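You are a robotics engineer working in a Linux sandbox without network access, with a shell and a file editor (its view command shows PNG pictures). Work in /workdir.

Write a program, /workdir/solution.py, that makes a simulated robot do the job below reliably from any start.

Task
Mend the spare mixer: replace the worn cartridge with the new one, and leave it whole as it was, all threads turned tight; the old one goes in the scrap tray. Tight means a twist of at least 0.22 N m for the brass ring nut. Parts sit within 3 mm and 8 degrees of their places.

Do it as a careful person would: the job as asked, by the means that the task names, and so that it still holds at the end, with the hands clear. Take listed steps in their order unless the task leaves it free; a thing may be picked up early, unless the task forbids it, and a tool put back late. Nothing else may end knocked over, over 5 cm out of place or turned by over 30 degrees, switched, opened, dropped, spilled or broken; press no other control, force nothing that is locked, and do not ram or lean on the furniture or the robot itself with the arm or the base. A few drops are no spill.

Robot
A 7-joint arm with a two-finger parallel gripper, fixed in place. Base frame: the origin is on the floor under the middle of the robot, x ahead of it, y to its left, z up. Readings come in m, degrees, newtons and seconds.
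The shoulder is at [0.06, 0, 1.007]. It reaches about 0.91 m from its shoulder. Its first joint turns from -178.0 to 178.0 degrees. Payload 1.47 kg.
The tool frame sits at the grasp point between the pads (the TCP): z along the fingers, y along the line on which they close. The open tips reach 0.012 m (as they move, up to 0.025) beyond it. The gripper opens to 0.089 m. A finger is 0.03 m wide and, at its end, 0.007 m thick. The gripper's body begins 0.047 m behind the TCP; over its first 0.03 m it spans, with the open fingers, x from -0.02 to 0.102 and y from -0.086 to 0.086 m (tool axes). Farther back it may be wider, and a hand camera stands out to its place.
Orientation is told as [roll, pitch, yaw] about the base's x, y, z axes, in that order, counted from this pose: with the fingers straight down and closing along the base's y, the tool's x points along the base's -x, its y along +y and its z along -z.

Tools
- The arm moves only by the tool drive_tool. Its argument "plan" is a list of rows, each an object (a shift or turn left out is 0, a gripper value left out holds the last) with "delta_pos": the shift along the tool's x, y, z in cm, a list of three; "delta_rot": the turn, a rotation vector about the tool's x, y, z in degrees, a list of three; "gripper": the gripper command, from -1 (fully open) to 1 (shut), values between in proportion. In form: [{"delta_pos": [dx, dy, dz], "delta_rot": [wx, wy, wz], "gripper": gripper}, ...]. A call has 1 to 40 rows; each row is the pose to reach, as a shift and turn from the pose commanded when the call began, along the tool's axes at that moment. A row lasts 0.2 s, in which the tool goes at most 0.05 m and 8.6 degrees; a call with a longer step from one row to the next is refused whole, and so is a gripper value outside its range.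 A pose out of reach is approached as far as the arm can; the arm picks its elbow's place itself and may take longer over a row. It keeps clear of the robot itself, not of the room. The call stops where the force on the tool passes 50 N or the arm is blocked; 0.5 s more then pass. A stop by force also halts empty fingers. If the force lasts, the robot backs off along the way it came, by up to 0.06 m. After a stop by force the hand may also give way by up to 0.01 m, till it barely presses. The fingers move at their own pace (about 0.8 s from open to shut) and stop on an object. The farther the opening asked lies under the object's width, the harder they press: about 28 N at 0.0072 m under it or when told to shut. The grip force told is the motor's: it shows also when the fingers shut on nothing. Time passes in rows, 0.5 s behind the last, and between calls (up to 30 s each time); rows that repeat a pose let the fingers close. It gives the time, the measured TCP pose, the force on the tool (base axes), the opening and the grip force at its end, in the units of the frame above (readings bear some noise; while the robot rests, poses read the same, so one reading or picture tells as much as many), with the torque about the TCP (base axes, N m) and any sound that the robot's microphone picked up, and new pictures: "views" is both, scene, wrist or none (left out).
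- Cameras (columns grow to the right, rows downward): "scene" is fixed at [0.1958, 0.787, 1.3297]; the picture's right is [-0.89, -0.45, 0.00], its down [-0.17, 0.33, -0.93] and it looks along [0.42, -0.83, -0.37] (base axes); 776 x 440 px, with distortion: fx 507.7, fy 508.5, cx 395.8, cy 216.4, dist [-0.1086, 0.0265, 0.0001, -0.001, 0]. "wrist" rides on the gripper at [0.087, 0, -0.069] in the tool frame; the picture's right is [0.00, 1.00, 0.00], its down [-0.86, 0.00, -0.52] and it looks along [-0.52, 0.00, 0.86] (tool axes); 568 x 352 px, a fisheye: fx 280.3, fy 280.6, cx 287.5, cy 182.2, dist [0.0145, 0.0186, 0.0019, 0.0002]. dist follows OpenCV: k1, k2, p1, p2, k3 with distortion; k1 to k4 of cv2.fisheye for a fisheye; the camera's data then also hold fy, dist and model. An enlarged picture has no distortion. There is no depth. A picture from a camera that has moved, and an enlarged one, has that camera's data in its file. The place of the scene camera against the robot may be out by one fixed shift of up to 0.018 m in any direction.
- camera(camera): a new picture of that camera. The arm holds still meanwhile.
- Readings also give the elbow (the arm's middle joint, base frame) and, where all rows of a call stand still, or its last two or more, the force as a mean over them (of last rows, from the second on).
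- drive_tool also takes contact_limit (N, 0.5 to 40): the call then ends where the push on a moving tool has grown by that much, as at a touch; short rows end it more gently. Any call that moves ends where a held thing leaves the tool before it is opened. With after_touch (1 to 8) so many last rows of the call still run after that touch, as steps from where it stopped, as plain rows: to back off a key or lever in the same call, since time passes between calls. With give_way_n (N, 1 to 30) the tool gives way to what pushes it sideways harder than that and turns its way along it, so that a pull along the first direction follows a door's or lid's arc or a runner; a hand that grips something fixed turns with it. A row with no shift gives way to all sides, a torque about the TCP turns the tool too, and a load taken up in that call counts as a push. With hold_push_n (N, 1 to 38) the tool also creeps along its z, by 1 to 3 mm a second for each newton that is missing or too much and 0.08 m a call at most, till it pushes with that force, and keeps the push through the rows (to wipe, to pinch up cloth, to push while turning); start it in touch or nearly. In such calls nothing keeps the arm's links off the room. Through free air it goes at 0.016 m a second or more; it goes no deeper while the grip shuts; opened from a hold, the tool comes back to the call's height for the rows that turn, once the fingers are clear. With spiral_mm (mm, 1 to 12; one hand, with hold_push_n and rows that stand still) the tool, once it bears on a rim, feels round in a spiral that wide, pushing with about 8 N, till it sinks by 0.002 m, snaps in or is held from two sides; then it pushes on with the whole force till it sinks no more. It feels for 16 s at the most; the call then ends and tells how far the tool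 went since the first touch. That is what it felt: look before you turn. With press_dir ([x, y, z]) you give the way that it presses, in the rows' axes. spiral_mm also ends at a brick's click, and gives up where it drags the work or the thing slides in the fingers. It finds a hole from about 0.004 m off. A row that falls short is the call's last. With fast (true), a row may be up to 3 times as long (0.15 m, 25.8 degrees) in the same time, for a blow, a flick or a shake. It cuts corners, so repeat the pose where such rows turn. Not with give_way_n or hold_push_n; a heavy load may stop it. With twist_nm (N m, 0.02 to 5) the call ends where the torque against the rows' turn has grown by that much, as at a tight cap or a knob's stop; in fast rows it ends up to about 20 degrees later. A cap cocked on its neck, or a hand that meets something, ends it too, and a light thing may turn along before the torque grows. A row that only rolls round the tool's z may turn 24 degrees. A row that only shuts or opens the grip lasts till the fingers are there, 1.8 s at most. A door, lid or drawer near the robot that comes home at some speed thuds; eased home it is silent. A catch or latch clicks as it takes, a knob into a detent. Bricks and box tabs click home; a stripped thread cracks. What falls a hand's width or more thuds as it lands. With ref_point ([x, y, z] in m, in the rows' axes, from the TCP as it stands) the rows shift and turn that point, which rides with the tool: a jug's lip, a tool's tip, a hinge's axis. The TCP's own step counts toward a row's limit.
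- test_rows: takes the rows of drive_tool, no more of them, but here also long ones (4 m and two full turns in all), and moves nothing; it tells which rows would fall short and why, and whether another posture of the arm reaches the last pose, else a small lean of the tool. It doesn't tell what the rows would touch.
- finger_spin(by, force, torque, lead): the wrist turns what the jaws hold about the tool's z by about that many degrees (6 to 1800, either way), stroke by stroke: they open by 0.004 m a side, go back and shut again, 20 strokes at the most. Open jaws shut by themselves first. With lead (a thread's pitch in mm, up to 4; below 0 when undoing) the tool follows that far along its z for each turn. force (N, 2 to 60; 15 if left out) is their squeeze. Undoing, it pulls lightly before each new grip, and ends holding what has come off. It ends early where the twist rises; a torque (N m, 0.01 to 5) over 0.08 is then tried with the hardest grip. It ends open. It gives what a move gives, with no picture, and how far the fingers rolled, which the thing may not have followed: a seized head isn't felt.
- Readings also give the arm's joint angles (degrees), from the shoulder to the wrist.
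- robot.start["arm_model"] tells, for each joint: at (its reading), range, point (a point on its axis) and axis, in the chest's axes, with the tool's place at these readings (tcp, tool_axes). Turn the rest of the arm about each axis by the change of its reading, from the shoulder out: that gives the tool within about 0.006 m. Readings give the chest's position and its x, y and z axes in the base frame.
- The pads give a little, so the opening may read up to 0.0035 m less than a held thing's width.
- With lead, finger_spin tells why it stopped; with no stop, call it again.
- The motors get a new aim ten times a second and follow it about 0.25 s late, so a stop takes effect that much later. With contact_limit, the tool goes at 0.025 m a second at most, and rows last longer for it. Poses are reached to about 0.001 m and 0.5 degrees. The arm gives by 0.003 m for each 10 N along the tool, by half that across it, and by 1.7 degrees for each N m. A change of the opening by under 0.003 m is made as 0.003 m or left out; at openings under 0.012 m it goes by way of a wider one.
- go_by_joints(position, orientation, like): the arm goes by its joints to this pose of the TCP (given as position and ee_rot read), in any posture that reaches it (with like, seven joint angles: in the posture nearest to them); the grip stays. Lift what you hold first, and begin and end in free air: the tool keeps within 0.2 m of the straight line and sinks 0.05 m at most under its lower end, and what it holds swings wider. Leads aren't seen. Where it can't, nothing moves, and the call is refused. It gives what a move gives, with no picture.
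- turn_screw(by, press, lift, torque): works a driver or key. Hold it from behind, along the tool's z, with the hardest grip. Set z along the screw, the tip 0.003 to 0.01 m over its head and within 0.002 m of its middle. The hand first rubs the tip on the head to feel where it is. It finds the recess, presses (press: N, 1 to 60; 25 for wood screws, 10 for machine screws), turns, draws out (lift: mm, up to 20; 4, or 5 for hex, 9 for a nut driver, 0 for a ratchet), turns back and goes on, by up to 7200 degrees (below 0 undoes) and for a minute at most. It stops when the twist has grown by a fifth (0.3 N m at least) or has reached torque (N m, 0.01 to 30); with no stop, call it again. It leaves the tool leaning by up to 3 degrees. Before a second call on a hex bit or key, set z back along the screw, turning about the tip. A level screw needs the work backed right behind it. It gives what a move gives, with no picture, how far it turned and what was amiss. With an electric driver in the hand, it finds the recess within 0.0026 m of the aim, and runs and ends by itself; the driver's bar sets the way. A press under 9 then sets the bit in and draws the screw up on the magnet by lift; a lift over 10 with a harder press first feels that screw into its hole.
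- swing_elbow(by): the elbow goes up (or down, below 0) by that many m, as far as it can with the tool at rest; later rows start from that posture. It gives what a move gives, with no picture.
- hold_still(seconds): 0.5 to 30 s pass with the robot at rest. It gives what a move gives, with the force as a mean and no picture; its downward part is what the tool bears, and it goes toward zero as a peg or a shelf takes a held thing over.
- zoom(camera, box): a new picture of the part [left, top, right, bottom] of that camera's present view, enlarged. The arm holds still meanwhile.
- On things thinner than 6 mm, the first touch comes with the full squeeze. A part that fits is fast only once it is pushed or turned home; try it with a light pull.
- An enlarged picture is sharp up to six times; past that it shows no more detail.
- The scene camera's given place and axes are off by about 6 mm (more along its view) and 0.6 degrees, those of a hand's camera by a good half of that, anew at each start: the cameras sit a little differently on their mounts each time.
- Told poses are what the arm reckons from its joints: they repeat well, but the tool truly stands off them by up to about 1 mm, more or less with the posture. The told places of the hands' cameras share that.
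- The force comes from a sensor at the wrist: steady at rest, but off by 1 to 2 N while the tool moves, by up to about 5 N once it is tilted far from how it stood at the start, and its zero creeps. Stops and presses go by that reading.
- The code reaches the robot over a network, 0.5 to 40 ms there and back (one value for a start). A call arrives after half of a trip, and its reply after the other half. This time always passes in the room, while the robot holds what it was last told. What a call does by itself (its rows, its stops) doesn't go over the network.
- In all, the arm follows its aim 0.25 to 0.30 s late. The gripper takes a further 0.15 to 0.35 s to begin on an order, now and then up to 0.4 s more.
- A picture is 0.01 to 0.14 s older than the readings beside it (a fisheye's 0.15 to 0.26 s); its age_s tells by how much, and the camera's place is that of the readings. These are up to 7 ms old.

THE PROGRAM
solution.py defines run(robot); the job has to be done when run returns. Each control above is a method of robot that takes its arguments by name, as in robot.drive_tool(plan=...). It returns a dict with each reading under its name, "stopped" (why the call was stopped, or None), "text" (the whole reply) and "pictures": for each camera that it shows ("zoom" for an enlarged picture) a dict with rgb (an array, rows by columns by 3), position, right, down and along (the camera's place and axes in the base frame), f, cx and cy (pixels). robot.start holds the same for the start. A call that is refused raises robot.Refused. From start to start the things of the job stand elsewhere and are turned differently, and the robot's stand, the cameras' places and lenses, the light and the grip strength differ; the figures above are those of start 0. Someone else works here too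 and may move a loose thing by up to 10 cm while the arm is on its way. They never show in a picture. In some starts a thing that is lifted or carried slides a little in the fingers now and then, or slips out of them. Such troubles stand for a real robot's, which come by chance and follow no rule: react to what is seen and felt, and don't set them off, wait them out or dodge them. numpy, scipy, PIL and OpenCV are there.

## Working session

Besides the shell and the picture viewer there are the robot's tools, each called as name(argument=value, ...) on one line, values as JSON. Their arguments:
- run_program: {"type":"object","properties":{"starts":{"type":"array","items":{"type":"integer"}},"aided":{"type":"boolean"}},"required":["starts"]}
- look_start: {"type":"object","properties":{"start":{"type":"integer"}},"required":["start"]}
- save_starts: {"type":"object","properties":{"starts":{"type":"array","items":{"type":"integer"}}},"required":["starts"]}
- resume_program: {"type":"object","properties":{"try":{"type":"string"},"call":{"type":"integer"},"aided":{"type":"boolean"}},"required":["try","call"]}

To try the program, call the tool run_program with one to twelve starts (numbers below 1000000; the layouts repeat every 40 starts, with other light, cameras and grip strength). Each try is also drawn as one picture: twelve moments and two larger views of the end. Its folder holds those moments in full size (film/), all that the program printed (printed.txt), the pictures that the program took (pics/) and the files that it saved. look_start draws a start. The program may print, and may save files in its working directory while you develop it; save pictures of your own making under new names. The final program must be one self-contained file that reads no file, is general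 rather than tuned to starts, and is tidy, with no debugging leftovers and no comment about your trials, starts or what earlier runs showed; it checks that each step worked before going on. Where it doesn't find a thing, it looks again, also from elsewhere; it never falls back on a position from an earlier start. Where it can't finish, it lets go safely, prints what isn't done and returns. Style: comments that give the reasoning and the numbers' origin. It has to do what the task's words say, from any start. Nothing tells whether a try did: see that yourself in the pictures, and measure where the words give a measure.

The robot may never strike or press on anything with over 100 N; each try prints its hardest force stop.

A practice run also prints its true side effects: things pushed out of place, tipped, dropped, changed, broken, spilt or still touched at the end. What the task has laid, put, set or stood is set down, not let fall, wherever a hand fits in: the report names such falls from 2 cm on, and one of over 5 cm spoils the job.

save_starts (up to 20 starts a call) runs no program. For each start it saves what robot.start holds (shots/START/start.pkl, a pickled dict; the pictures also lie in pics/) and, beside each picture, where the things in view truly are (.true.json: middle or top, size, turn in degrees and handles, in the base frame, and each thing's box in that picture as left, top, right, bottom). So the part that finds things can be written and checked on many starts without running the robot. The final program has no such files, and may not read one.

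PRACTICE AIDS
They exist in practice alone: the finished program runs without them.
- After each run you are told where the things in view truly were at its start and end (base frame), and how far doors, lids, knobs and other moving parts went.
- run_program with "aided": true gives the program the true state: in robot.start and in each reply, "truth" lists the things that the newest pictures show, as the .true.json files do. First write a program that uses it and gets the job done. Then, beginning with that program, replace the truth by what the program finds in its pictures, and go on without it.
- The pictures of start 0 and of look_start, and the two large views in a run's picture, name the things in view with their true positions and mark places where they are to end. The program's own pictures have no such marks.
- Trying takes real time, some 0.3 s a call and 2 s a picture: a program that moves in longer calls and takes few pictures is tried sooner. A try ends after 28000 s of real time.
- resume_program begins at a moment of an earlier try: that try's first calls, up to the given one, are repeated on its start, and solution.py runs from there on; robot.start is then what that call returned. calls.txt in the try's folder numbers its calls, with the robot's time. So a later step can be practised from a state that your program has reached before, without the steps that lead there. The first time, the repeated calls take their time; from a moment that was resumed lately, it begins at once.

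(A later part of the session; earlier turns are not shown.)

run_program(starts=[121,122,123,124,125,126,127,128,129,130])

```text
start 121: the program ran to its end; ended at 629 s after 363 calls; force stops 0; side effects: none; picture: runs/050_start121/film.png
truly, at the start (base frame, m): spare mixer middle [0.69, 0.007, 0.928], turned -77.0 degrees; new cartridge middle [0.555, 0.206, 0.897], turned -58.0 degrees; chrome dome middle [0.677, 0.06, 0.994], turned -77.0 degrees; mixer lever middle [0.685, 0.027, 1.032], turned -77.0 degrees; mixer scrap top [0.69, 0.3, 0.869], turned -90.0 degrees
truly, at the end (base frame, m): spare mixer middle [0.689, 0.007, 0.928], turned -77.0 degrees; chrome dome middle [0.677, 0.06, 0.994], turned -77.0 degrees; mixer lever middle [0.685, 0.027, 1.032], turned -76.0 degrees; worn cartridge middle [0.691, 0.299, 0.901], turned 0.0 degrees; mixer scrap top [0.69, 0.3, 0.869], turned -90.0 degrees; scrap tray middle [0.69, 0.3, 0.876], turned -90.0 degrees
truly, parts that move: kettle switch turns from 0 (shut) to 14 (open) degrees: 0 at the start, 0 to 0 on the way, 0 at the end; kettle lid turns from 0 (shut) to 82 (open) degrees: -0 at the start, -0 to -0 on the way, -0 at the end; kitchen scale tare button slides from 0 (shut) to 2 (open) mm: -0 at the start, -0 to -0 on the way, -0 at the end; store cupboard door turns from 0 (shut) to 100 (open) degrees: 0 at the start, 0 to 0 on the way, 0 at the end
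done

start 122: the program ran to its end; ended at 598 s after 354 calls; force stops 0; side effects: none; picture: runs/050_start122/film.png
truly, at the start (base frame, m): spare mixer middle [0.574, -0.037, 0.928], turned -85.0 degrees; new cartridge middle [0.677, 0.15, 0.897], turned -176.0 degrees; chrome dome middle [0.569, 0.017, 0.994], turned -85.0 degrees; mixer lever middle [0.572, -0.017, 1.032], turned -85.0 degrees; mixer scrap top [0.64, 0.25, 0.869], turned -90.0 degrees
truly, at the end (base frame, m): spare mixer middle [0.574, -0.037, 0.928], turned -85.0 degrees; chrome dome middle [0.569, 0.017, 0.994], turned -84.0 degrees; mixer lever middle [0.572, -0.017, 1.032], turned -86.0 degrees; worn cartridge middle [0.64, 0.248, 0.901], turned -20.0 degrees; mixer scrap top [0.64, 0.25, 0.869], turned -90.0 degrees; scrap tray middle [0.64, 0.25, 0.876], turned -90.0 degrees; milk pan lid middle [0.82, 0.276, 0.957], turned -90.0 degrees
truly, parts that move: kettle switch turns from 0 (shut) to 14 (open) degrees: 0 at the start, 0 to 0 on the way, 0 at the end; kettle lid turns from 0 (shut) to 82 (open) degrees: -0 at the start, -0 to -0 on the way, -0 at the end
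done

start 123: the program ran to its end; ended at 579 s after 347 calls; force stops 0; side effects: none; picture: runs/050_start123/film.png
truly, at the start (base frame, m): spare mixer middle [0.57, -0.161, 0.928], turned -122.0 degrees; new cartridge middle [0.499, 0.023, 0.897], turned 68.0 degrees; chrome dome middle [0.599, -0.115, 0.994], turned -122.0 degrees; mixer lever middle [0.581, -0.143, 1.032], turned -122.0 degrees; mixer scrap top [0.456, 0.141, 0.869], turned 168.0 degrees; scrap tray middle [0.456, 0.141, 0.876], turned 168.0 degrees
truly, at the end (base frame, m): spare mixer middle [0.57, -0.161, 0.928], turned -122.0 degrees; chrome dome middle [0.598, -0.115, 0.994], turned -122.0 degrees; mixer lever middle [0.581, -0.143, 1.032], turned -122.0 degrees; worn cartridge middle [0.455, 0.139, 0.901], turned -80.0 degrees; mixer scrap top [0.456, 0.141, 0.869], turned 168.0 degrees; scrap tray middle [0.456, 0.141, 0.876], turned 168.0 degrees; milk pan lid middle [0.77, 0.176, 0.957], turned -90.0 degrees; milk pan middle [0.77, 0.11, 0.904], turned -90.0 degrees
truly, parts that move: kettle switch turns from 0 (shut) to 14 (open) degrees: 0 at the start, 0 to 0 on the way, 0 at the end; kitchen scale tare button slides from 0 (shut) to 2 (open) mm: -0 at the start, -0 to -0 on the way, -0 at the end; kettle lid turns from 0 (shut) to 82 (open) degrees: -0 at the start, -0 to -0 on the way, -0 at the end
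done

start 124: the program ran to its end; ended at 246 s after 162 calls; force stops 0; side effects: none; picture: runs/050_start124/film.png
truly, at the start (base frame, m): spare mixer middle [0.65, -0.16, 0.928], turned -82.0 degrees; new cartridge middle [0.558, 0.136, 0.897], turned -158.0 degrees; chrome dome middle [0.642, -0.107, 0.994], turned -82.0 degrees; mixer lever middle [0.647, -0.14, 1.032], turned -82.0 degrees; mixer scrap top [0.64, 0.15, 0.869], turned -90.0 degrees
truly, at the end (base frame, m): spare mixer middle [0.65, -0.16, 0.928], turned -82.0 degrees; new cartridge middle [0.558, 0.136, 0.897], turned -158.0 degrees; chrome dome middle [0.642, -0.107, 0.994], turned -82.0 degrees; mixer lever middle [0.647, -0.14, 1.032], turned -82.0 degrees; mixer scrap top [0.64, 0.15, 0.869], turned -90.0 degrees
truly, parts that move: dishwasher program dial turns from 0 (shut) to 240 (open) degrees: 0 at the start, 0 to 0 on the way, 0 at the end; dishwasher start button slides from 0 (shut) to 2 (open) mm: -0 at the start, -0 to -0 on the way, -0 at the end; dishwasher power button slides from 0 (shut) to 2 (open) mm: -0 at the start, -0 to -0 on the way, -0 at the end
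finding the things: the mixer is not where it was seen
finding the things: the mixer is not where it was seen
finding the things: the mixer is not where it was seen
finding the things: the mixer is not where it was seen
finding the things: the mixer is not where it was seen
finding the things: the mixer is not where it was seen
finding the things: the mixer is not where it was seen
finding the things: the mixer is not where it was seen
not done, stuck at finding the things

start 125: the program ran to its end; ended at 580 s after 342 calls; force stops 0; side effects: none; picture: runs/050_start125/film.png
truly, at the start (base frame, m): spare mixer middle [0.599, -0.043, 0.928], turned -77.0 degrees; new cartridge middle [0.454, 0.172, 0.897], turned 88.0 degrees; chrome dome middle [0.587, 0.01, 0.994], turned -77.0 degrees; mixer lever middle [0.595, -0.023, 1.032], turned -77.0 degrees; mixer scrap top [0.617, 0.163, 0.869], turned 29.0 degrees
truly, at the end (base frame, m): spare mixer middle [0.599, -0.043, 0.928], turned -77.0 degrees; chrome dome middle [0.587, 0.01, 0.994], turned -77.0 degrees; mixer lever middle [0.594, -0.023, 1.032], turned -77.0 degrees; worn cartridge middle [0.615, 0.163, 0.901], turned -100.0 degrees; mixer scrap top [0.617, 0.163, 0.869], turned 29.0 degrees; scrap tray middle [0.617, 0.163, 0.876], turned 29.0 degrees; milk pan lid middle [0.77, 0.276, 0.957], turned -90.0 degrees; water bottle cap middle [0.78, -0.14, 1.075], turned -90.0 degrees; milk pan middle [0.77, 0.21, 0.904], turned -90.0 degrees
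truly, parts that move: kettle switch turns from 0 (shut) to 14 (open) degrees: 0 at the start, 0 to 0 on the way, 0 at the end; kettle lid turns from 0 (shut) to 82 (open) degrees: -0 at the start, -0 to -0 on the way, -0 at the end; kitchen scale tare button slides from 0 (shut) to 2 (open) mm: -0 at the start, -0 to -0 on the way, -0 at the end
done

start 126: the program ran to its end; ended at 578 s after 352 calls; force stops 0; side effects: none; picture: runs/050_start126/film.png
truly, at the start (base frame, m): spare mixer middle [0.533, -0.094, 0.928], turned -110.0 degrees; new cartridge middle [0.425, 0.118, 0.897], turned 162.0 degrees; chrome dome middle [0.551, -0.043, 0.994], turned -110.0 degrees; mixer lever middle [0.54, -0.074, 1.032], turned -110.0 degrees; mixer scrap top [0.48, 0.245, 0.869], turned 38.0 degrees
truly, at the end (base frame, m): spare mixer middle [0.533, -0.094, 0.928], turned -110.0 degrees; chrome dome middle [0.551, -0.043, 0.994], turned -102.0 degrees; mixer lever middle [0.54, -0.074, 1.032], turned -110.0 degrees; worn cartridge middle [0.479, 0.245, 0.901], turned -60.0 degrees; mixer scrap top [0.48, 0.245, 0.869], turned 38.0 degrees; scrap tray middle [0.48, 0.245, 0.876], turned 38.0 degrees; milk pan lid middle [0.72, 0.276, 0.957], turned -90.0 degrees; milk pan middle [0.72, 0.21, 0.904], turned -90.0 degrees
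truly, parts that move: kettle switch turns from 0 (shut) to 14 (open) degrees: 0 at the start, 0 to 0 on the way, 0 at the end; kitchen scale tare button slides from 0 (shut) to 2 (open) mm: -0 at the start, -0 to -0 on the way, -0 at the end; kettle lid turns from 0 (shut) to 82 (open) degrees: -0 at the start, -0 to -0 on the way, -0 at the end
done

start 127: the program ran to its end; ended at 577 s after 353 calls; force stops 0; side effects: none; picture: runs/050_start127/film.png
truly, at the start (base frame, m): spare mixer middle [0.528, -0.051, 0.928], turned -62.0 degrees; new cartridge middle [0.473, 0.286, 0.897], turned -123.0 degrees; chrome dome middle [0.503, -0.003, 0.994], turned -62.0 degrees; mixer lever middle [0.518, -0.032, 1.032], turned -62.0 degrees; mixer scrap top [0.521, 0.179, 0.869], turned 31.0 degrees; scrap tray middle [0.521, 0.179, 0.876], turned 31.0 degrees
truly, at the end (base frame, m): spare mixer middle [0.528, -0.05, 0.928], turned -62.0 degrees; chrome dome middle [0.503, -0.003, 0.994], turned -63.0 degrees; mixer lever middle [0.518, -0.032, 1.032], turned -62.0 degrees; worn cartridge middle [0.521, 0.18, 0.901], turned -61.0 degrees; mixer scrap top [0.521, 0.179, 0.869], turned 31.0 degrees; scrap tray middle [0.521, 0.179, 0.876], turned 31.0 degrees; milk pan lid middle [0.77, 0.277, 0.957], turned -90.0 degrees; milk pan middle [0.77, 0.21, 0.904], turned -90.0 degrees; water bottle cap middle [0.78, -0.14, 1.075], turned -90.0 degrees
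truly, parts that move: kettle switch turns from 0 (shut) to 14 (open) degrees: 0 at the start, 0 to 0 on the way, 0 at the end; kettle lid turns from 0 (shut) to 82 (open) degrees: -0 at the start, -0 to -0 on the way, -0 at the end; kitchen scale tare button slides from 0 (shut) to 2 (open) mm: -0 at the start, -0 to -0 on the way, -0 at the end
done

start 128: the program ran to its end; ended at 634 s after 369 calls; force stops 0; side effects: none; picture: runs/050_start128/film.png
truly, at the start (base frame, m): spare mixer middle [0.613, -0.053, 0.928], turned -77.0 degrees; new cartridge middle [0.509, 0.136, 0.897], turned -88.0 degrees; chrome dome middle [0.601, 0.0, 0.994], turned -77.0 degrees; mixer lever middle [0.608, -0.033, 1.032], turned -77.0 degrees; mixer scrap top [0.606, 0.257, 0.869], turned 104.0 degrees
truly, at the end (base frame, m): spare mixer middle [0.613, -0.053, 0.928], turned -77.0 degrees; chrome dome middle [0.601, 0.0, 0.994], turned -77.0 degrees; mixer lever middle [0.608, -0.033, 1.032], turned -78.0 degrees; worn cartridge middle [0.605, 0.256, 0.901], turned -60.0 degrees; mixer scrap top [0.606, 0.257, 0.869], turned 104.0 degrees; scrap tray middle [0.606, 0.257, 0.876], turned 104.0 degrees
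truly, parts that move: kettle switch turns from 0 (shut) to 14 (open) degrees: 0 at the start, 0 to 0 on the way, 0 at the end; kitchen scale tare button slides from 0 (shut) to 2 (open) mm: -0 at the start, -0 to -0 on the way, -0 at the end; kettle lid turns from 0 (shut) to 82 (open) degrees: -0 at the start, -0 to -0 on the way, -0 at the end; store cupboard door turns from 0 (shut) to 100 (open) degrees: 0 at the start, 0 to 0 on the way, 0 at the end
done

start 129: the program ran to its end; ended at 617 s after 366 calls; force stops 0; side effects: none; picture: runs/050_start129/film.png
truly, at the start (base frame, m): spare mixer middle [0.593, -0.105, 0.928], turned -116.0 degrees; new cartridge middle [0.497, 0.214, 0.897], turned -61.0 degrees; chrome dome middle [0.616, -0.057, 0.994], turned -116.0 degrees; mixer lever middle [0.602, -0.087, 1.032], turned -116.0 degrees; mixer scrap top [0.637, 0.125, 0.869], turned 71.0 degrees
truly, at the end (base frame, m): spare mixer middle [0.593, -0.105, 0.928], turned -116.0 degrees; chrome dome middle [0.616, -0.057, 0.994], turned -116.0 degrees; mixer lever middle [0.602, -0.087, 1.032], turned -116.0 degrees; worn cartridge middle [0.635, 0.125, 0.901], turned -100.0 degrees; mixer scrap top [0.637, 0.125, 0.869], turned 71.0 degrees; scrap tray middle [0.637, 0.125, 0.876], turned 71.0 degrees; milk pan lid middle [0.82, 0.226, 0.957], turned -90.0 degrees
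truly, parts that move: kettle switch turns from 0 (shut) to 14 (open) degrees: 0 at the start, 0 to 0 on the way, 0 at the end; kettle lid turns from 0 (shut) to 82 (open) degrees: -0 at the start, -0 to -0 on the way, -0 at the end; kitchen scale tare button slides from 0 (shut) to 2 (open) mm: -0 at the start, -0 to -0 on the way, -0 at the end; dishwasher power button slides from 0 (shut) to 2 (open) mm: -0 at the start, -0 to -0 on the way, -0 at the end; dishwasher program dial turns from 0 (shut) to 240 (open) degrees: 0 at the start, 0 to 0 on the way, 0 at the end; store cupboard door turns from 0 (shut) to 100 (open) degrees: 0 at the start, 0 to 0 on the way, 0 at the end
done

start 130: the program ran to its end; ended at 605 s after 352 calls; force stops 0; side effects: none; picture: runs/050_start130/film.png
truly, at the start (base frame, m): spare mixer middle [0.512, -0.129, 0.928], turned -81.0 degrees; new cartridge middle [0.483, 0.071, 0.897], turned -94.0 degrees; chrome dome middle [0.503, -0.076, 0.994], turned -81.0 degrees; mixer lever middle [0.509, -0.109, 1.032], turned -81.0 degrees; mixer scrap top [0.45, 0.185, 0.869], turned -50.0 degrees
truly, at the end (base frame, m): spare mixer middle [0.512, -0.129, 0.928], turned -81.0 degrees; chrome dome middle [0.503, -0.076, 0.994], turned -80.0 degrees; mixer lever middle [0.509, -0.109, 1.032], turned -81.0 degrees; worn cartridge middle [0.448, 0.183, 0.901], turned -60.0 degrees; mixer scrap top [0.45, 0.185, 0.869], turned -50.0 degrees; scrap tray middle [0.45, 0.185, 0.876], turned -50.0 degrees; milk pan lid middle [0.72, 0.176, 0.957], turned -90.0 degrees; milk pan middle [0.72, 0.11, 0.904], turned -90.0 degrees
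truly, parts that move: kettle lid turns from 0 (shut) to 82 (open) degrees: -0 at the start, -0 to -0 on the way, -0 at the end; kettle switch turns from 0 (shut) to 14 (open) degrees: 0 at the start, 0 to 0 on the way, 0 at the end; kitchen scale tare button slides from 0 (shut) to 2 (open) mm: -0 at the start, -0 to -0 on the way, -0 at the end
done
```

```bash
cd /workdir && cat runs/050_start124/log.txt | head -80; ls runs/050_start124; wc -l dev/*.py
```

```text
STEP finding the things 0.0
wound up [-79.8, -46.7, 29.9, 104.3, 23.8, 116.2, 132.8]
spot mixer 0.33 [398.0, -627.0, 871.0] yaw 90.0 tilt 0.0
    match [0.15] [0.21]
  seems [374.2, -660.7, 868.6] yaw 93.3 tilt 0.0 0.21
    match [0.11] [0.1]
  seems [425.9, -639.3, 873.1] yaw 101.1 tilt 0.0 0.1
   TROUBLE the mixer is not where it was seen t 28.6 [397.9, -626.9, 1121.3] F [0.1, -0.6, 0.6] M [0.11, 0.04, 0.01] o 0.0888 0.0   J [-49, 44, -33, 38, 26, 82, 32]
STEP finding the things 31.1
spot mixer 0.32 [398.0, -627.0, 871.0] yaw 90.0 tilt 0.0
    match [0.16] [0.19]
  seems [376.0, -654.8, 868.0] yaw 97.5 tilt 0.0 0.19
    match [0.12] [0.11]
  seems [374.2, -659.2, 884.0] yaw 87.8 tilt 0.0 0.11
   TROUBLE the mixer is not where it was seen t 59.3 [398.0, -627.2, 1121.2] F [0.1, -0.4, 0.5] M [0.08, 0.04, 0.01] o 0.0888 0.0   J [-48, 44, -37, 39, 29, 82, 31]
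STEP finding the things 62.0
spot mixer 0.32 [398.0, -630.0, 871.0] yaw 90.0 tilt 0.0
    match [0.16] [0.2]
  seems [374.7, -664.1, 868.7] yaw 95.3 tilt 0.0 0.2
    match [0.12] [0.12]
  seems [418.4, -643.4, 868.8] yaw 96.8 tilt 0.0 0.12
   TROUBLE the mixer is not where it was seen t 89.1 [397.8, -629.5, 1121.4] F [-0.1, -0.5, 0.7] M [0.1, 0.02, 0.01] o 0.0888 0.0   J [-68, 44, 18, 34, -13, 83, 44]
STEP finding the things 91.6
spot mixer 0.32 [398.0, -627.0, 871.0] yaw 90.0 tilt 0.0
    match [0.16] [0.19]
  seems [373.1, -661.2, 869.2] yaw 96.9 tilt 0.0 0.19
    match [0.11] [0.11]
  seems [374.5, -659.7, 883.3] yaw 87.9 tilt 0.0 0.11
   TROUBLE the mixer is not where it was seen t 119.7 [398.5, -628.4, 1120.9] F [0.1, -0.7, 0.9] M [0.14, 0.06, 0.01] o 0.0888 0.0   J [-48, 45, -37, 38, 29, 82, 32]
STEP finding the things 122.2
spot mixer 0.32 [398.0, -627.0, 871.0] yaw 90.0 tilt 0.0
    match [0.16] [0.19]
  seems [373.4, -661.9, 867.3] yaw 96.3 tilt 0.0 0.19
    match [0.12] [0.11]
  seems [420.1, -641.8, 863.5] yaw 95.4 tilt 0.0 0.11
   TROUBLE the mixer is not where it was seen t 149.7 [398.1, -626.9, 1120.7] F [0.1, -0.6, 0.7] M [0.12, 0.06, 0.02] o 0.0888 0.0   J [-48, 44, -34, 39, 26, 82, 32]
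STEP finding the things 152.9
spot mixer 0.33 [398.0, -627.0, 871.0] yaw 90.0 tilt 0.0
    match [0.16] [0.2]
  seems [375.0, -661.5, 868.6] yaw 95.7 tilt 0.0 0.2
    match [0.12] [0.11]
  seems [373.8, -659.5, 883.5] yaw 87.8 tilt 0.0 0.11
   TROUBLE the mixer is not where it was seen t 180.3 [397.8, -627.2, 1120.6] F [0.2, -0.7, 1.0] M [0.13, 0.07, 0.01] o 0.0888 0.0   J [-48, 44, -36, 38, 28, 82, 32]
STEP finding the things 183.6
spot mixer 0.34 [398.0, -630.0, 871.0] yaw 90.0 tilt 0.0
    match [0.16] [0.21]
  seems [374.1, -663.3, 868.2] yaw 93.4 tilt 0.0 0.21
    match [0.11] [0.14]
  seems [367.8, -665.2, 876.3] yaw 100.3 tilt 0.0 0.14
   TROUBLE the mixer is not where it was seen t 209.7 [397.8, -629.9, 1120.8] F [0.0, -0.8, 0.6] M [0.14, 0.04, 0.02] o 0.0888 0.1   J [-49, 46, -36, 36, 29, 84, 32]
STEP finding the things 212.1
spot mixer 0.33 [398.0, -630.0, 871.0] yaw 90.0 tilt 0.0
    match [0.16] [0.2]
  seems [374.9, -655.2, 869.6] yaw 97.2 tilt 0.0 0.2
    match [0.13] [0.11]
  seems [373.3, -662.3, 882.7] yaw 87.1 tilt 0.0 0.11
   TROUBLE the mixer is not where it was seen t 239.8 [398.1, -630.8, 1121.3] F [-0.1, -0.5, 0.8] M [0.1, 0.04, 0.02] o 0.0888 0.0   J [-49, 46, -38, 35, 30, 84, 32]
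calls.txt
film
film.png
log.txt
pics
printed.txt
solution.py
v001.pkl
v002.pkl
v003.pkl
v004.pkl
v005.pkl
v006.pkl
v007.pkl
v008.pkl
v009.pkl
v010.pkl
v011.pkl
v012.pkl
v013.pkl
v014.pkl
v015.pkl
v016.pkl
v017.pkl
v018.pkl
v019.pkl
v020.pkl
v021.pkl
v022.pkl
v023.pkl
v024.pkl
v025.pkl
v026.pkl
v027.pkl
v028.pkl
v029.pkl
v030.pkl
v031.pkl
v032.pkl
v033.pkl
v034.pkl
v035.pkl
v036.pkl
v037.pkl
v038.pkl
v039.pkl
v040.pkl
v041.pkl
v042.pkl
v043.pkl
v044.pkl
v045.pkl
v046.pkl
v047.pkl
v048.pkl
   277 dev/10_arm.py
   262 dev/20_see.py
    13 dev/22_parts.py
   105 dev/24_map.py
    36 dev/30_eye.py
   321 dev/34_scene.py
   367 dev/36_look.py
   375 dev/40_job.py
    31 dev/dbg.py
    11 dev/e1.py
    21 dev/e2.py
     2 dev/e3.py
    13 dev/e4.py
    22 dev/e5.py
    20 dev/e6.py
    37 dev/e7.py
    15 dev/e8.py
     4 dev/off.py
    19 dev/vlib.py
  1951 total
```

```bash
cd /workdir && cat dev/36_look.py
```

```text
CROSSING = 0.22  # The TCP's least height over the counter on its ways: the tips pass 15 mm over the mixer.
SEEN = 0.35  # Share of a thing's edges that must show; there are 0.5 to 0.8 where it is, under 0.2 elsewhere.
OPEN_HAND = hand_boxes(0, FULL_OPEN)


class Looker:
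    """Takes the camera round and keeps the scene up to date."""

    def __init__(self, arm, scene):
        self.arm, self.scene, self.eye = arm, scene, Eye(arm)
        self.bearings = []
        self.load = None  # (part, its pose in the hand)

    def in_hand(self):
        """What the fingers hold, as something that hides other things."""
        return [(self.load[0].shape, self.arm.pose @ self.load[1])] if self.arm.held_width else []

    def travel(self, goal, opening=None, lowest=CROSSING):
        """Up, across and down, unless the goal is right here. It goes as high as the things on the way ask."""
        arm, scene = self.arm, self.scene
        arm.aim = start = arm.pose
        corners = []
        if np.linalg.norm((goal.p - start.p)[:2]) > 0.02 or np.linalg.norm(turn_of(goal.R @ start.R.T)) > 25:
            known = scene.bulk()
            boxes = hand_boxes(0, max(arm.opening, opening or 0),
                               self.load[1].out(self.load[0].shape.bulk) if arm.held_width else None)
            for height in scene.level + np.arange(lowest, 0.35, 0.03):
                ends = [within_reach(Pose(at_height(end.p, max(end.p[2], height)), end.R)) for end in (start, goal)]
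                way = arm.line(*ends, 0.04)
                if (min(hand.out(corners_of(boxes))[:, 2].min() for hand in way) > scene.level + 0.02
                        and all(scene.room(hand, boxes, known) > 0.008 for hand in way)):
                    break
            corners = [end for end, own in zip(ends, (start, goal)) if end.p[2] > own.p[2] + 0.003]
            if abs(height - scene.level - CROSSING) > 0.001: log("  crossing", round(height - scene.level, 2))  #dbg
        arm.move(*corners, goal, opening=opening)

    def hover(self, point, wrist):
        """The open hand with its tips 28 mm over a point, or as much higher as it takes to be clear."""
        known = self.scene.bulk()
        for up in np.arange(0.04, 0.28, 0.03):
            hand = within_reach(hand_pose(point + UP * up, bearing(point) + 180 + wrist))
            if self.scene.room(hand, OPEN_HAND, known) > 0.012:
                break
        return hand

    def lookouts(self, point):
        """Hand poses over a point: the nearest and roomiest, then in turn those that show it most differently."""
        known = self.scene.bulk()
        hands = {wrist: self.hover(point, wrist) for wrist in range(-120, 121, 30)}
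        merits = {wrist: self.scene.merit(hand, OPEN_HAND, known) - 0.3 * hand.p[2] for wrist, hand in hands.items()}
        chosen = []
        for _ in range(4):
            chosen.append(max(merits, key=lambda w: merits[w] + 0.0003 * min([abs(w - c) for c in chosen], default=0)))
            del merits[chosen[-1]]
        return [hands[wrist] for wrist in chosen]

    def stand_back(self, towards):
        """Takes the hand high over the counter's front. Leaning out by 30 degrees, its camera looks straight down."""
        if self.scene.level and self.arm.pose.p[2] < self.scene.level + 0.29:
            self.arm.rise(self.scene.level + 0.3 - self.arm.pose.p[2])
        place = at_height(SHOULDER + unit(towards) * 0.44, 1.2)
        self.arm.swing(hand_pose(place, towards + 180, leaned_out(place, 30)))

    def overview(self, bearings):
        views = []
        for towards in bearings:
            self.stand_back(towards)
            views.append(self.eye.wide())
        return views

    def spot_mixer(self, views):
        """The board is the yellow-brown patch; the mixer stands 25 mm off its middle, towards either end."""
        scene, options = self.scene, []
        for board in patches(views, scene.level + 0.028, (0, 3, -3), (0.168, 0.119)):
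            for yaw in (board.yaw, board.yaw + 180):
                poses = [upright(at_height(board.p, scene.level) - 0.025 * unit(yaw), yaw + by) for by in (-5, 0, 5)]
                found = [best[0] for best in (search([view], scene.whole, poses, (18, 18, 0)) for view in views) if best]
                if found:
                    options.append((np.mean([score for score, _ in found]), poses[1]))
        score, pose = max(options, key=lambda option: option[0], default=(0, None))
        log("spot mixer", round(score, 2), ps(pose))  #dbg
        return pose if score > 0.22 else None

    def spot_cartridges(self, views):
        return [at_height(blue.p, self.scene.level)
                for blue in patches(views, self.scene.level + 0.025, (-0.7, 0, 0.7), (0.035, 0.035))]

    def spot_trays(self, views):
        return [red.shifted(-UP * 0.02) for red in patches(views, self.scene.level + 0.02, (0.9, -0.9, 0), (0.08, 0.08))]

    def survey(self):
        """Finds the counter, the mixer, the new cartridge and the tray, and maps the free room."""
        scene, views, self.bearings = self.scene, [], []
        for bearings in ([32, 8, -18], [-42, -5, 20, 55]):
            views += self.overview(bearings)
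            self.bearings += bearings
            scene.level = counter_height(views)
            scene.mixer = self.spot_mixer(views)
            if scene.mixer:
                break
        else:
            raise Trouble("the mixer is not to be seen")
        views += self.calibrate()
        scene.new.pose, scene.tray = Pose(self.spot_cartridges(views)[0]), self.spot_trays(views)[0]
        scene.chart(views)
        log("survey", ps(scene.new.pose), ps(scene.tray)); showmap(scene, views)  #dbg

    def round_mixer(self, height):
        """Takes the hand to four sides of the mixer's top in turn."""
        for wrist in (-120, -40, 40, 120):
            self.travel(self.hover(self.scene.mixer.out(UP * height), wrist), FULL_OPEN)
            yield self.eye.wide()

    def calibrate(self):
        """The camera sits some millimetres off its told place, which the cartridge's seat does not allow for.
        Seen from four sides, the mixer seems to go round with the hand by just that error. Only the error along
        the fingers does not show so: a touch on the lever gives it."""
        scene, eye = self.scene, self.eye
        wide, close, seeming = [], [], []
        for view in self.round_mixer(scene.mixer_top):
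            poses = [scene.mixer @ upright(np.zeros(3), by) for by in (-8, -4, 0, 4, 8)]
            pose, score = match([view], scene.whole, poses, (30, 30, 0), (5, 5, 8, 0, 0, 4))
            log("  seems", ps(pose), round(score, 2))  #dbg
            if score < SEEN / 2:
                raise Trouble("the mixer is not where it was seen")
            wide.append(view)
            seeming.append(pose)
            close.append(eye.close(pose.out(UP * 0.16), 0.05))
        terms = np.concatenate([np.hstack([np.eye(3), -view.hand.R[:, :2]]) for view in wide])
        solved = np.linalg.lstsq(terms, np.concatenate([pose.p for pose in seeming]), rcond=None)[0]
        eye.mount = eye.mount.shifted([*solved[3:], 0])
        pose = upright(solved[:3], heading(sum(pose.R[:, 0] for pose in seeming)))
        pose, score = fit(wide + close, scene.whole, pose, (3, 3, 5, 0, 0, 2), 2 * MM, mount_slack=(3, 3, 0, 0.5, 0.5, 0.5))
        log("calibrated", ps(pose), round(score, 2), ps(eye.told_mount.inverse() @ eye.mount))  #dbg
        if score < SEEN:
            eye.mount = eye.told_mount
            raise Trouble("the views of the mixer do not agree")
        scene.mixer = pose
        error = self.touch(scene.lever, 12 * MM)
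        eye.mount = eye.mount.shifted([0, 0, -error])
        scene.mixer, score = fit(wide + close, scene.whole, pose.shifted(UP * error), (1, 1, 0, 0, 0, 1), 0.5 * MM,
                                 mount_slack=(1, 1, 1, 0.3, 0.3, 0.3))
        scene.level, eye.doubt = scene.mixer.p[2], MM
        log("touched", round(error / MM, 1), ps(scene.mixer), round(score, 2), np.round((eye.mount.p - eye.told_mount.p) / MM, 2), np.round(turn_of(eye.mount.R @ eye.told_mount.R.T), 2))  #dbg
        show(close[:1], scene.whole, scene.mixer, "calib")  #dbg
        return wide

    def touching(self, part, opening):
        """The hand whose finger tips just touch the top of a part that sits on the mixer."""
        mixer = self.scene.mixer
        point = mixer.out(UP * (part.seat + part.top + finger_reach(opening)))
        return min((hand_pose(point, mixer.yaw + by) for by in (0, 180)), key=wrist_strain)

    def touch(self, part, opening, start=0.012):
        """Feels down onto a part on the mixer, and tells how far it stands over its seat."""
        arm, hand = self.arm, self.touching(part, opening)
        self.travel(within_reach(hand.shifted(UP * (start + 0.004))), opening)
        arm.settle(within_reach(hand.shifted(UP * start)))
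        if not arm.feel(-UP * (start + 0.012), step=0.002):
            raise Trouble("the fingers did not find the %s on the mixer" % part.name)
        return arm.pose.p[2] - hand.p[2]

    def see_mixer(self):
        """Fits the mixer anew from where the hand is. Tells whether it still stands there."""
        scene, eye = self.scene, self.eye
        views = [eye.close(scene.mixer.out(UP * (scene.mixer_top - 0.025)), 0.05), eye.wide(rested=True)]
        pose, score = fit(views, scene.whole, scene.mixer, (2, 2, 0, 0, 0, 2), others=self.in_hand())
        if score < 0.56:  # The round parts fit at any turn, and give up to 0.5 without the board.
            poses = [pose @ upright(np.zeros(3), by) for by in range(-88, 89, 4)]
            pose, score = max((pose, score), match(views, scene.whole, poses, (8, 8, 0), (2, 2, 0, 0, 0, 2),
                                                   others=self.in_hand(), tries=2), key=lambda found: found[1])
        log("see mixer", ps(pose), round(score, 2)); show(views[:1], scene.whole, pose, "mixer", self.in_hand())  #dbg
        if score > SEEN:
            scene.mixer = pose
        return score > SEEN

    def find_mixer(self):
        """For a mixer that has been moved: looks from higher up, then from two sides."""
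        scene = self.scene
        pose = self.spot_mixer(self.overview([bearing(scene.mixer.p) + by for by in (-18, 0, 18)]))
        if pose:
            scene.mixer, views = pose, []
            for wrist in (-60, 60):
                self.travel(self.hover(pose.out(UP * 0.21), wrist))
                views.append(self.eye.wide())
            poses = [pose @ upright(np.zeros(3), by) for by in range(-9, 10, 3)]
            pose, score = match(views, scene.whole, poses, (25, 25, 0), (4, 4, 0, 0, 0, 3), others=self.in_hand())
            log("find mixer", ps(pose), round(score, 2))  #dbg
            if score > SEEN:
                scene.mixer = pose
                return
        raise Trouble("the mixer is not to be seen")

    def go_over_mixer(self, hand_at, opening=None):
        """Brings the hand to `hand_at()`, a pose over the mixer as it then stands."""
        self.travel(within_reach(hand_at()), opening)
        if not self.see_mixer():
            self.find_mixer()
            self.travel(within_reach(hand_at()), opening)
            if not self.see_mixer():
                raise Trouble("the mixer does not look as it should")

    def rib_side(self, views, pose):
        """The stem is square; only the rib tells which way a cartridge faces. Returns its pose, if that shows.
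        Edges of the rib that fall together with those of the plain body prove nothing."""
        options = []
        for by in (0, 90, 180, 270):
            option, support = fit(views, [(CARTRIDGE, 0)], pose @ upright(np.zeros(3), by), (0, 0, 0, 0, 0, 4))[0], []
            for view in views:
                points, tangents = visible_edges(view, [(CARTRIDGE, 0)], option)
                pixels, normals = image_edges(view, option.out(points), tangents @ option.R.T)
                rib, pixel = points[:, 1] < -15.5 * MM, view.pixel_size(pose.p)
                rib &= cKDTree(pixels[points[:, 1] > -14.5 * MM]).query(pixels)[0] * pixel > 1.2 * MM
                if rib.any():
                    support += list(np.clip(view.support(pixels[rib], normals[rib], 0.3 * MM / pixel), -1, 1))
            options.append((sum(support) / (len(support) + 20), option))
        options.sort(key=lambda option: -option[0])
        log("  rib", [round(float(o[0]), 2) for o in options], ps(options[0][1]))  #dbg
        return options[0][1] if options[0][0] > max(0.35, options[1][0] + 0.2) else None

    def see_standing(self, part):
        """Looks whether the part still stands within 20 mm of its pose, from as many sides as it takes."""
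        near, views, others = upright(at_height(part.pose.p, self.scene.level), part.pose.yaw), [], self.scene.solids([part])
        turns = (0,) if part.round else range(0, 360, 5) if part.shape is LEVER else range(0, 90, 10)
        poses = [near @ upright(np.zeros(3), by) for by in turns]
        for hand in self.lookouts(near.out(UP * part.top)):
            self.travel(hand, FULL_OPEN)
            views.append(self.eye.close(near.out(UP * part.top / 2), 0.05))
            pose, score = match(views, part.thing, poses, (20, 20, 0), (3, 3, 0, 0, 0, 0 if part.round else 5), others=others, tries=4)
            log("see", part.name, ps(pose), round(score, 2)); pose and show(views[-1:], part.thing, pose, "part", others)  #dbg
            if score > SEEN:
                part.pose = self.rib_side(views, pose) if part is self.scene.new else pose
                if part.pose:
                    return
            elif len(views) > 1:
                break
        part.pose, part.last_place = None, near.p
        raise Trouble("the %s does not stand where it did" % part.name)

    def look_at(self, point):
        """Two enlarged pictures of what is round a point, taken from well over it."""
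        views = []
        for hand in self.lookouts(point + UP * 0.07)[:2]:
            self.travel(hand, FULL_OPEN)
            views.append(self.eye.close(point + UP * 0.02, 0.075))
        return views

    def recognise(self, part, views, point, askew):
        """Tries the part in the ways it can lie flat at that point, or else askew on something there.
        Returns the best pose that does not run through other things, and its share of edges."""
        if part.shape is LEVER:
            lies = [(0, 0), (180, 0), (90, 0)] + [(90, towards) for towards in ON_ITS_SIDE[:2]]
            if askew:
                lies += [(tilt, towards) for tilt in (20, 40, 60, 140, 160) for towards in (0, 180)]
                lies += [(tilt, towards) for tilt in (25, 90, 155) for towards in (-70, 70)] + [(90, -130), (90, 130)]
        else:
            lies = [(tilt, 0) for tilt in ((0, 20, 40, 65, 90, 115, 140, 160, 180) if askew else (0, 90, 180))]
        best, others = (None, 0.0), self.scene.solids([part])
        for tilt, towards in lies:
            rest = part.resting(up_in_part(tilt, towards))
            if askew:
                rest = rest.shifted(UP * 0.015 - rest.out(UP * part.top / 2))
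            yaws = (0,) if part.round and tilt % 180 == 0 else range(0, 360, 9 if part.shape is LEVER else 15)
            pose, score = match(views, part.thing, [upright(point, yaw) @ rest for yaw in yaws],
                                (20, 20, 20) if askew else (30, 30, 0), (4, 4, 4 if askew else 2, 8, 8, 8), tries=8)
            if score > best[1]:
                twin = any(shape is part.shape and np.linalg.norm(place.p - pose.p) < 0.015 for shape, place in others)
                if not twin and self.scene.overlap(part, pose) < 0.25:
                    best = pose, score
        log("recognise", part.name, np.round(point / MM), askew, ps(best[0]), round(best[1], 2)); best[0] and show(views, part.thing, best[0], "lost")  #dbg
        return best

    def on_its_seat(self, part):
        """Whether a part that was lost over the mixer has fallen straight onto it, as most do."""
        scene = self.scene
        views = self.look_at(scene.seat(part).out(UP * part.top))
        pose, score = match(views, part.thing, [scene.seat(part).shifted(UP * part.play / 2)], (3, 3, part.play / 2 / MM),
                            (1, 1, 2, 0, 0, 0), others=scene.solids([part]))
        log("on seat", part.name, ps(scene.seat(part).inverse() @ pose), round(score, 2)); show(views, part.thing, pose, "seat")  #dbg
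        return score > SEEN + 0.2

    def hiding_places(self, part):
        """Where a missing part may be, as (point, whether it would lie askew): where it was last, where the
        counter is no longer bare, on the mixer's board and in the tray."""
        scene = self.scene
        if scene.off_axis(part.last_place) < 0.06:
            yield scene.mixer.out(UP * ((part.seat + scene.mixer_top + part.top) / 2 - 0.01)), True
        yield scene.floor_under(part.last_place), False
        views = self.overview(self.bearings)
        views += self.round_mixer(scene.mixer_top + 0.04)
        now = bare_counter(views, scene.level, scene.mixer.out([0.025, 0, 0]))
        changed = scene.bare & ~now & (scene.inland > 0.005)
        changed[changed] = cKDTree(scene.bulk()[:, :2]).query(CELLS[changed])[0] > 0.012
        far = np.linalg.norm(CELLS - part.last_place[:2], axis=-1)
        weight = blur(cv2.morphologyEx(changed.astype(np.uint8), cv2.MORPH_OPEN, disc(6 * MM)), 15 * MM)
        places = [at_height(CELLS[cell], scene.level) for cell in peaks((weight > 0.15) * weight / (far + 0.3), 0.06, 5)]
        log("changed", [np.round(p / MM)[:2].tolist() for p in places]); showmap(scene, views, changed)  #dbg
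        if part is scene.new:
            places += self.spot_cartridges(views)
        places += [scene.mixer.out([x, y, 0.028]) for x in (-0.035, 0.025, 0.085) for y in (-0.035, 0.035)]
        for place in places + [scene.tray.out(UP * 0.004)]:
            if np.linalg.norm(place - SHOULDER) < 0.87:
                yield place, False

    def find_missing(self, part):
        """Goes through the hiding places; what lies flat nowhere may lie askew. A find must stand a second look."""
        def finds():
            looked = []
            for point, askew in self.hiding_places(part):
                views = self.look_at(point)
                yield self.recognise(part, views, point, askew)
                looked += [] if askew else [(views, point)]
            for views, point in looked:
                yield self.recognise(part, views, point, True)

        if self.scene.off_axis(part.last_place) < 0.025 and self.on_its_seat(part):
            self.scene.stack.append(part)
            return
        for pose, score in finds():
            if score > SEEN:
                views, others = self.look_at(pose.out(part.middle) - UP * 0.02), self.scene.solids([part])
                starts = [pose.swung(pose.out(UP * part.top / 2), by) for by in 8 * np.r_[[[0, 0, 0]], np.eye(3), -np.eye(3)]]
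                pose, score = max((fit(views, part.thing, start, (3, 3, 3, 5, 5, 5), others=others) for start in starts),
                                  key=lambda found: found[1])
                if not part.round:  # Its round body fits at any turn about its axis.
                    spins = [pose @ upright(np.zeros(3), by) for by in range(0, 360, 4)]
                    pose, score = match(views, part.thing, spins, (3, 3, 3), (3, 3, 3, 5, 5, 5), others=others, tries=6)
                log("second look", ps(pose), round(score, 2)); show(views, part.thing, pose, "second")  #dbg
                if score > SEEN + 0.05:
                    part.pose = pose
                    return
        raise Trouble("the %s is not to be seen" % part.name)

    def see_tray(self, near):
        """Looks for the tray near a pose. Returns its pose, or None."""
        self.travel(self.lookouts(near.out(UP * 0.09))[0])
        views, thing = [self.eye.close(near.p, 0.08)], [(TRAY, 0.0)]
        poses = [near @ upright(np.zeros(3), by) for by in range(0, 90, 6)]
        for score, pose in search(views, thing, poses, (25, 25, 0), others=self.in_hand())[:1]:
            log("see tray", ps(pose), round(score, 2)); show(views, thing, pose, "tray")  #dbg
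            if score > 0.45:
                return fit(views, thing, pose, (5, 5, 0, 0, 0, 5), others=self.in_hand())[0]
        return None

    def find_tray(self):
        scene = self.scene
        pose = self.see_tray(scene.tray)
        if not pose:
            for near in self.spot_trays(self.overview([bearing(scene.tray.p) + by for by in (-15, 15)])):
                pose = pose or self.see_tray(near)
        if not pose:
            raise Trouble("the scrap tray is not to be seen")
        scene.tray = pose

    def see_held(self):
        """Finds the part's pose in the hand anew. It may have slid and turned between the pads, but not across them."""
        part, held = self.load
        view = self.eye.close((self.arm.pose @ held).out(UP * part.top / 2), 0.045)
        hand, pose = view.hand, view.hand @ held
        poses = [pose.swung(hand.out([0, 0, 0.01]), hand.R[:, 1] * by) for by in range(-20, 21, 4)]
        pose, score = match([view], part.thing, poses, (14, 0, 14), (4, 0.5, 4, 0, 5, 0), hand.R, tries=3)
        if score < SEEN:
            raise Trouble("the %s does not show in the fingers" % part.name)
        log("see held", part.name, np.round(((hand.inverse() @ pose).p - held.p) / MM, 1), np.round(turn_of((hand.inverse() @ pose).R @ held.R.T), 1), round(score, 2)); show([view], part.thing, pose, "held")  #dbg
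        self.load = part, hand.inverse() @ pose
```

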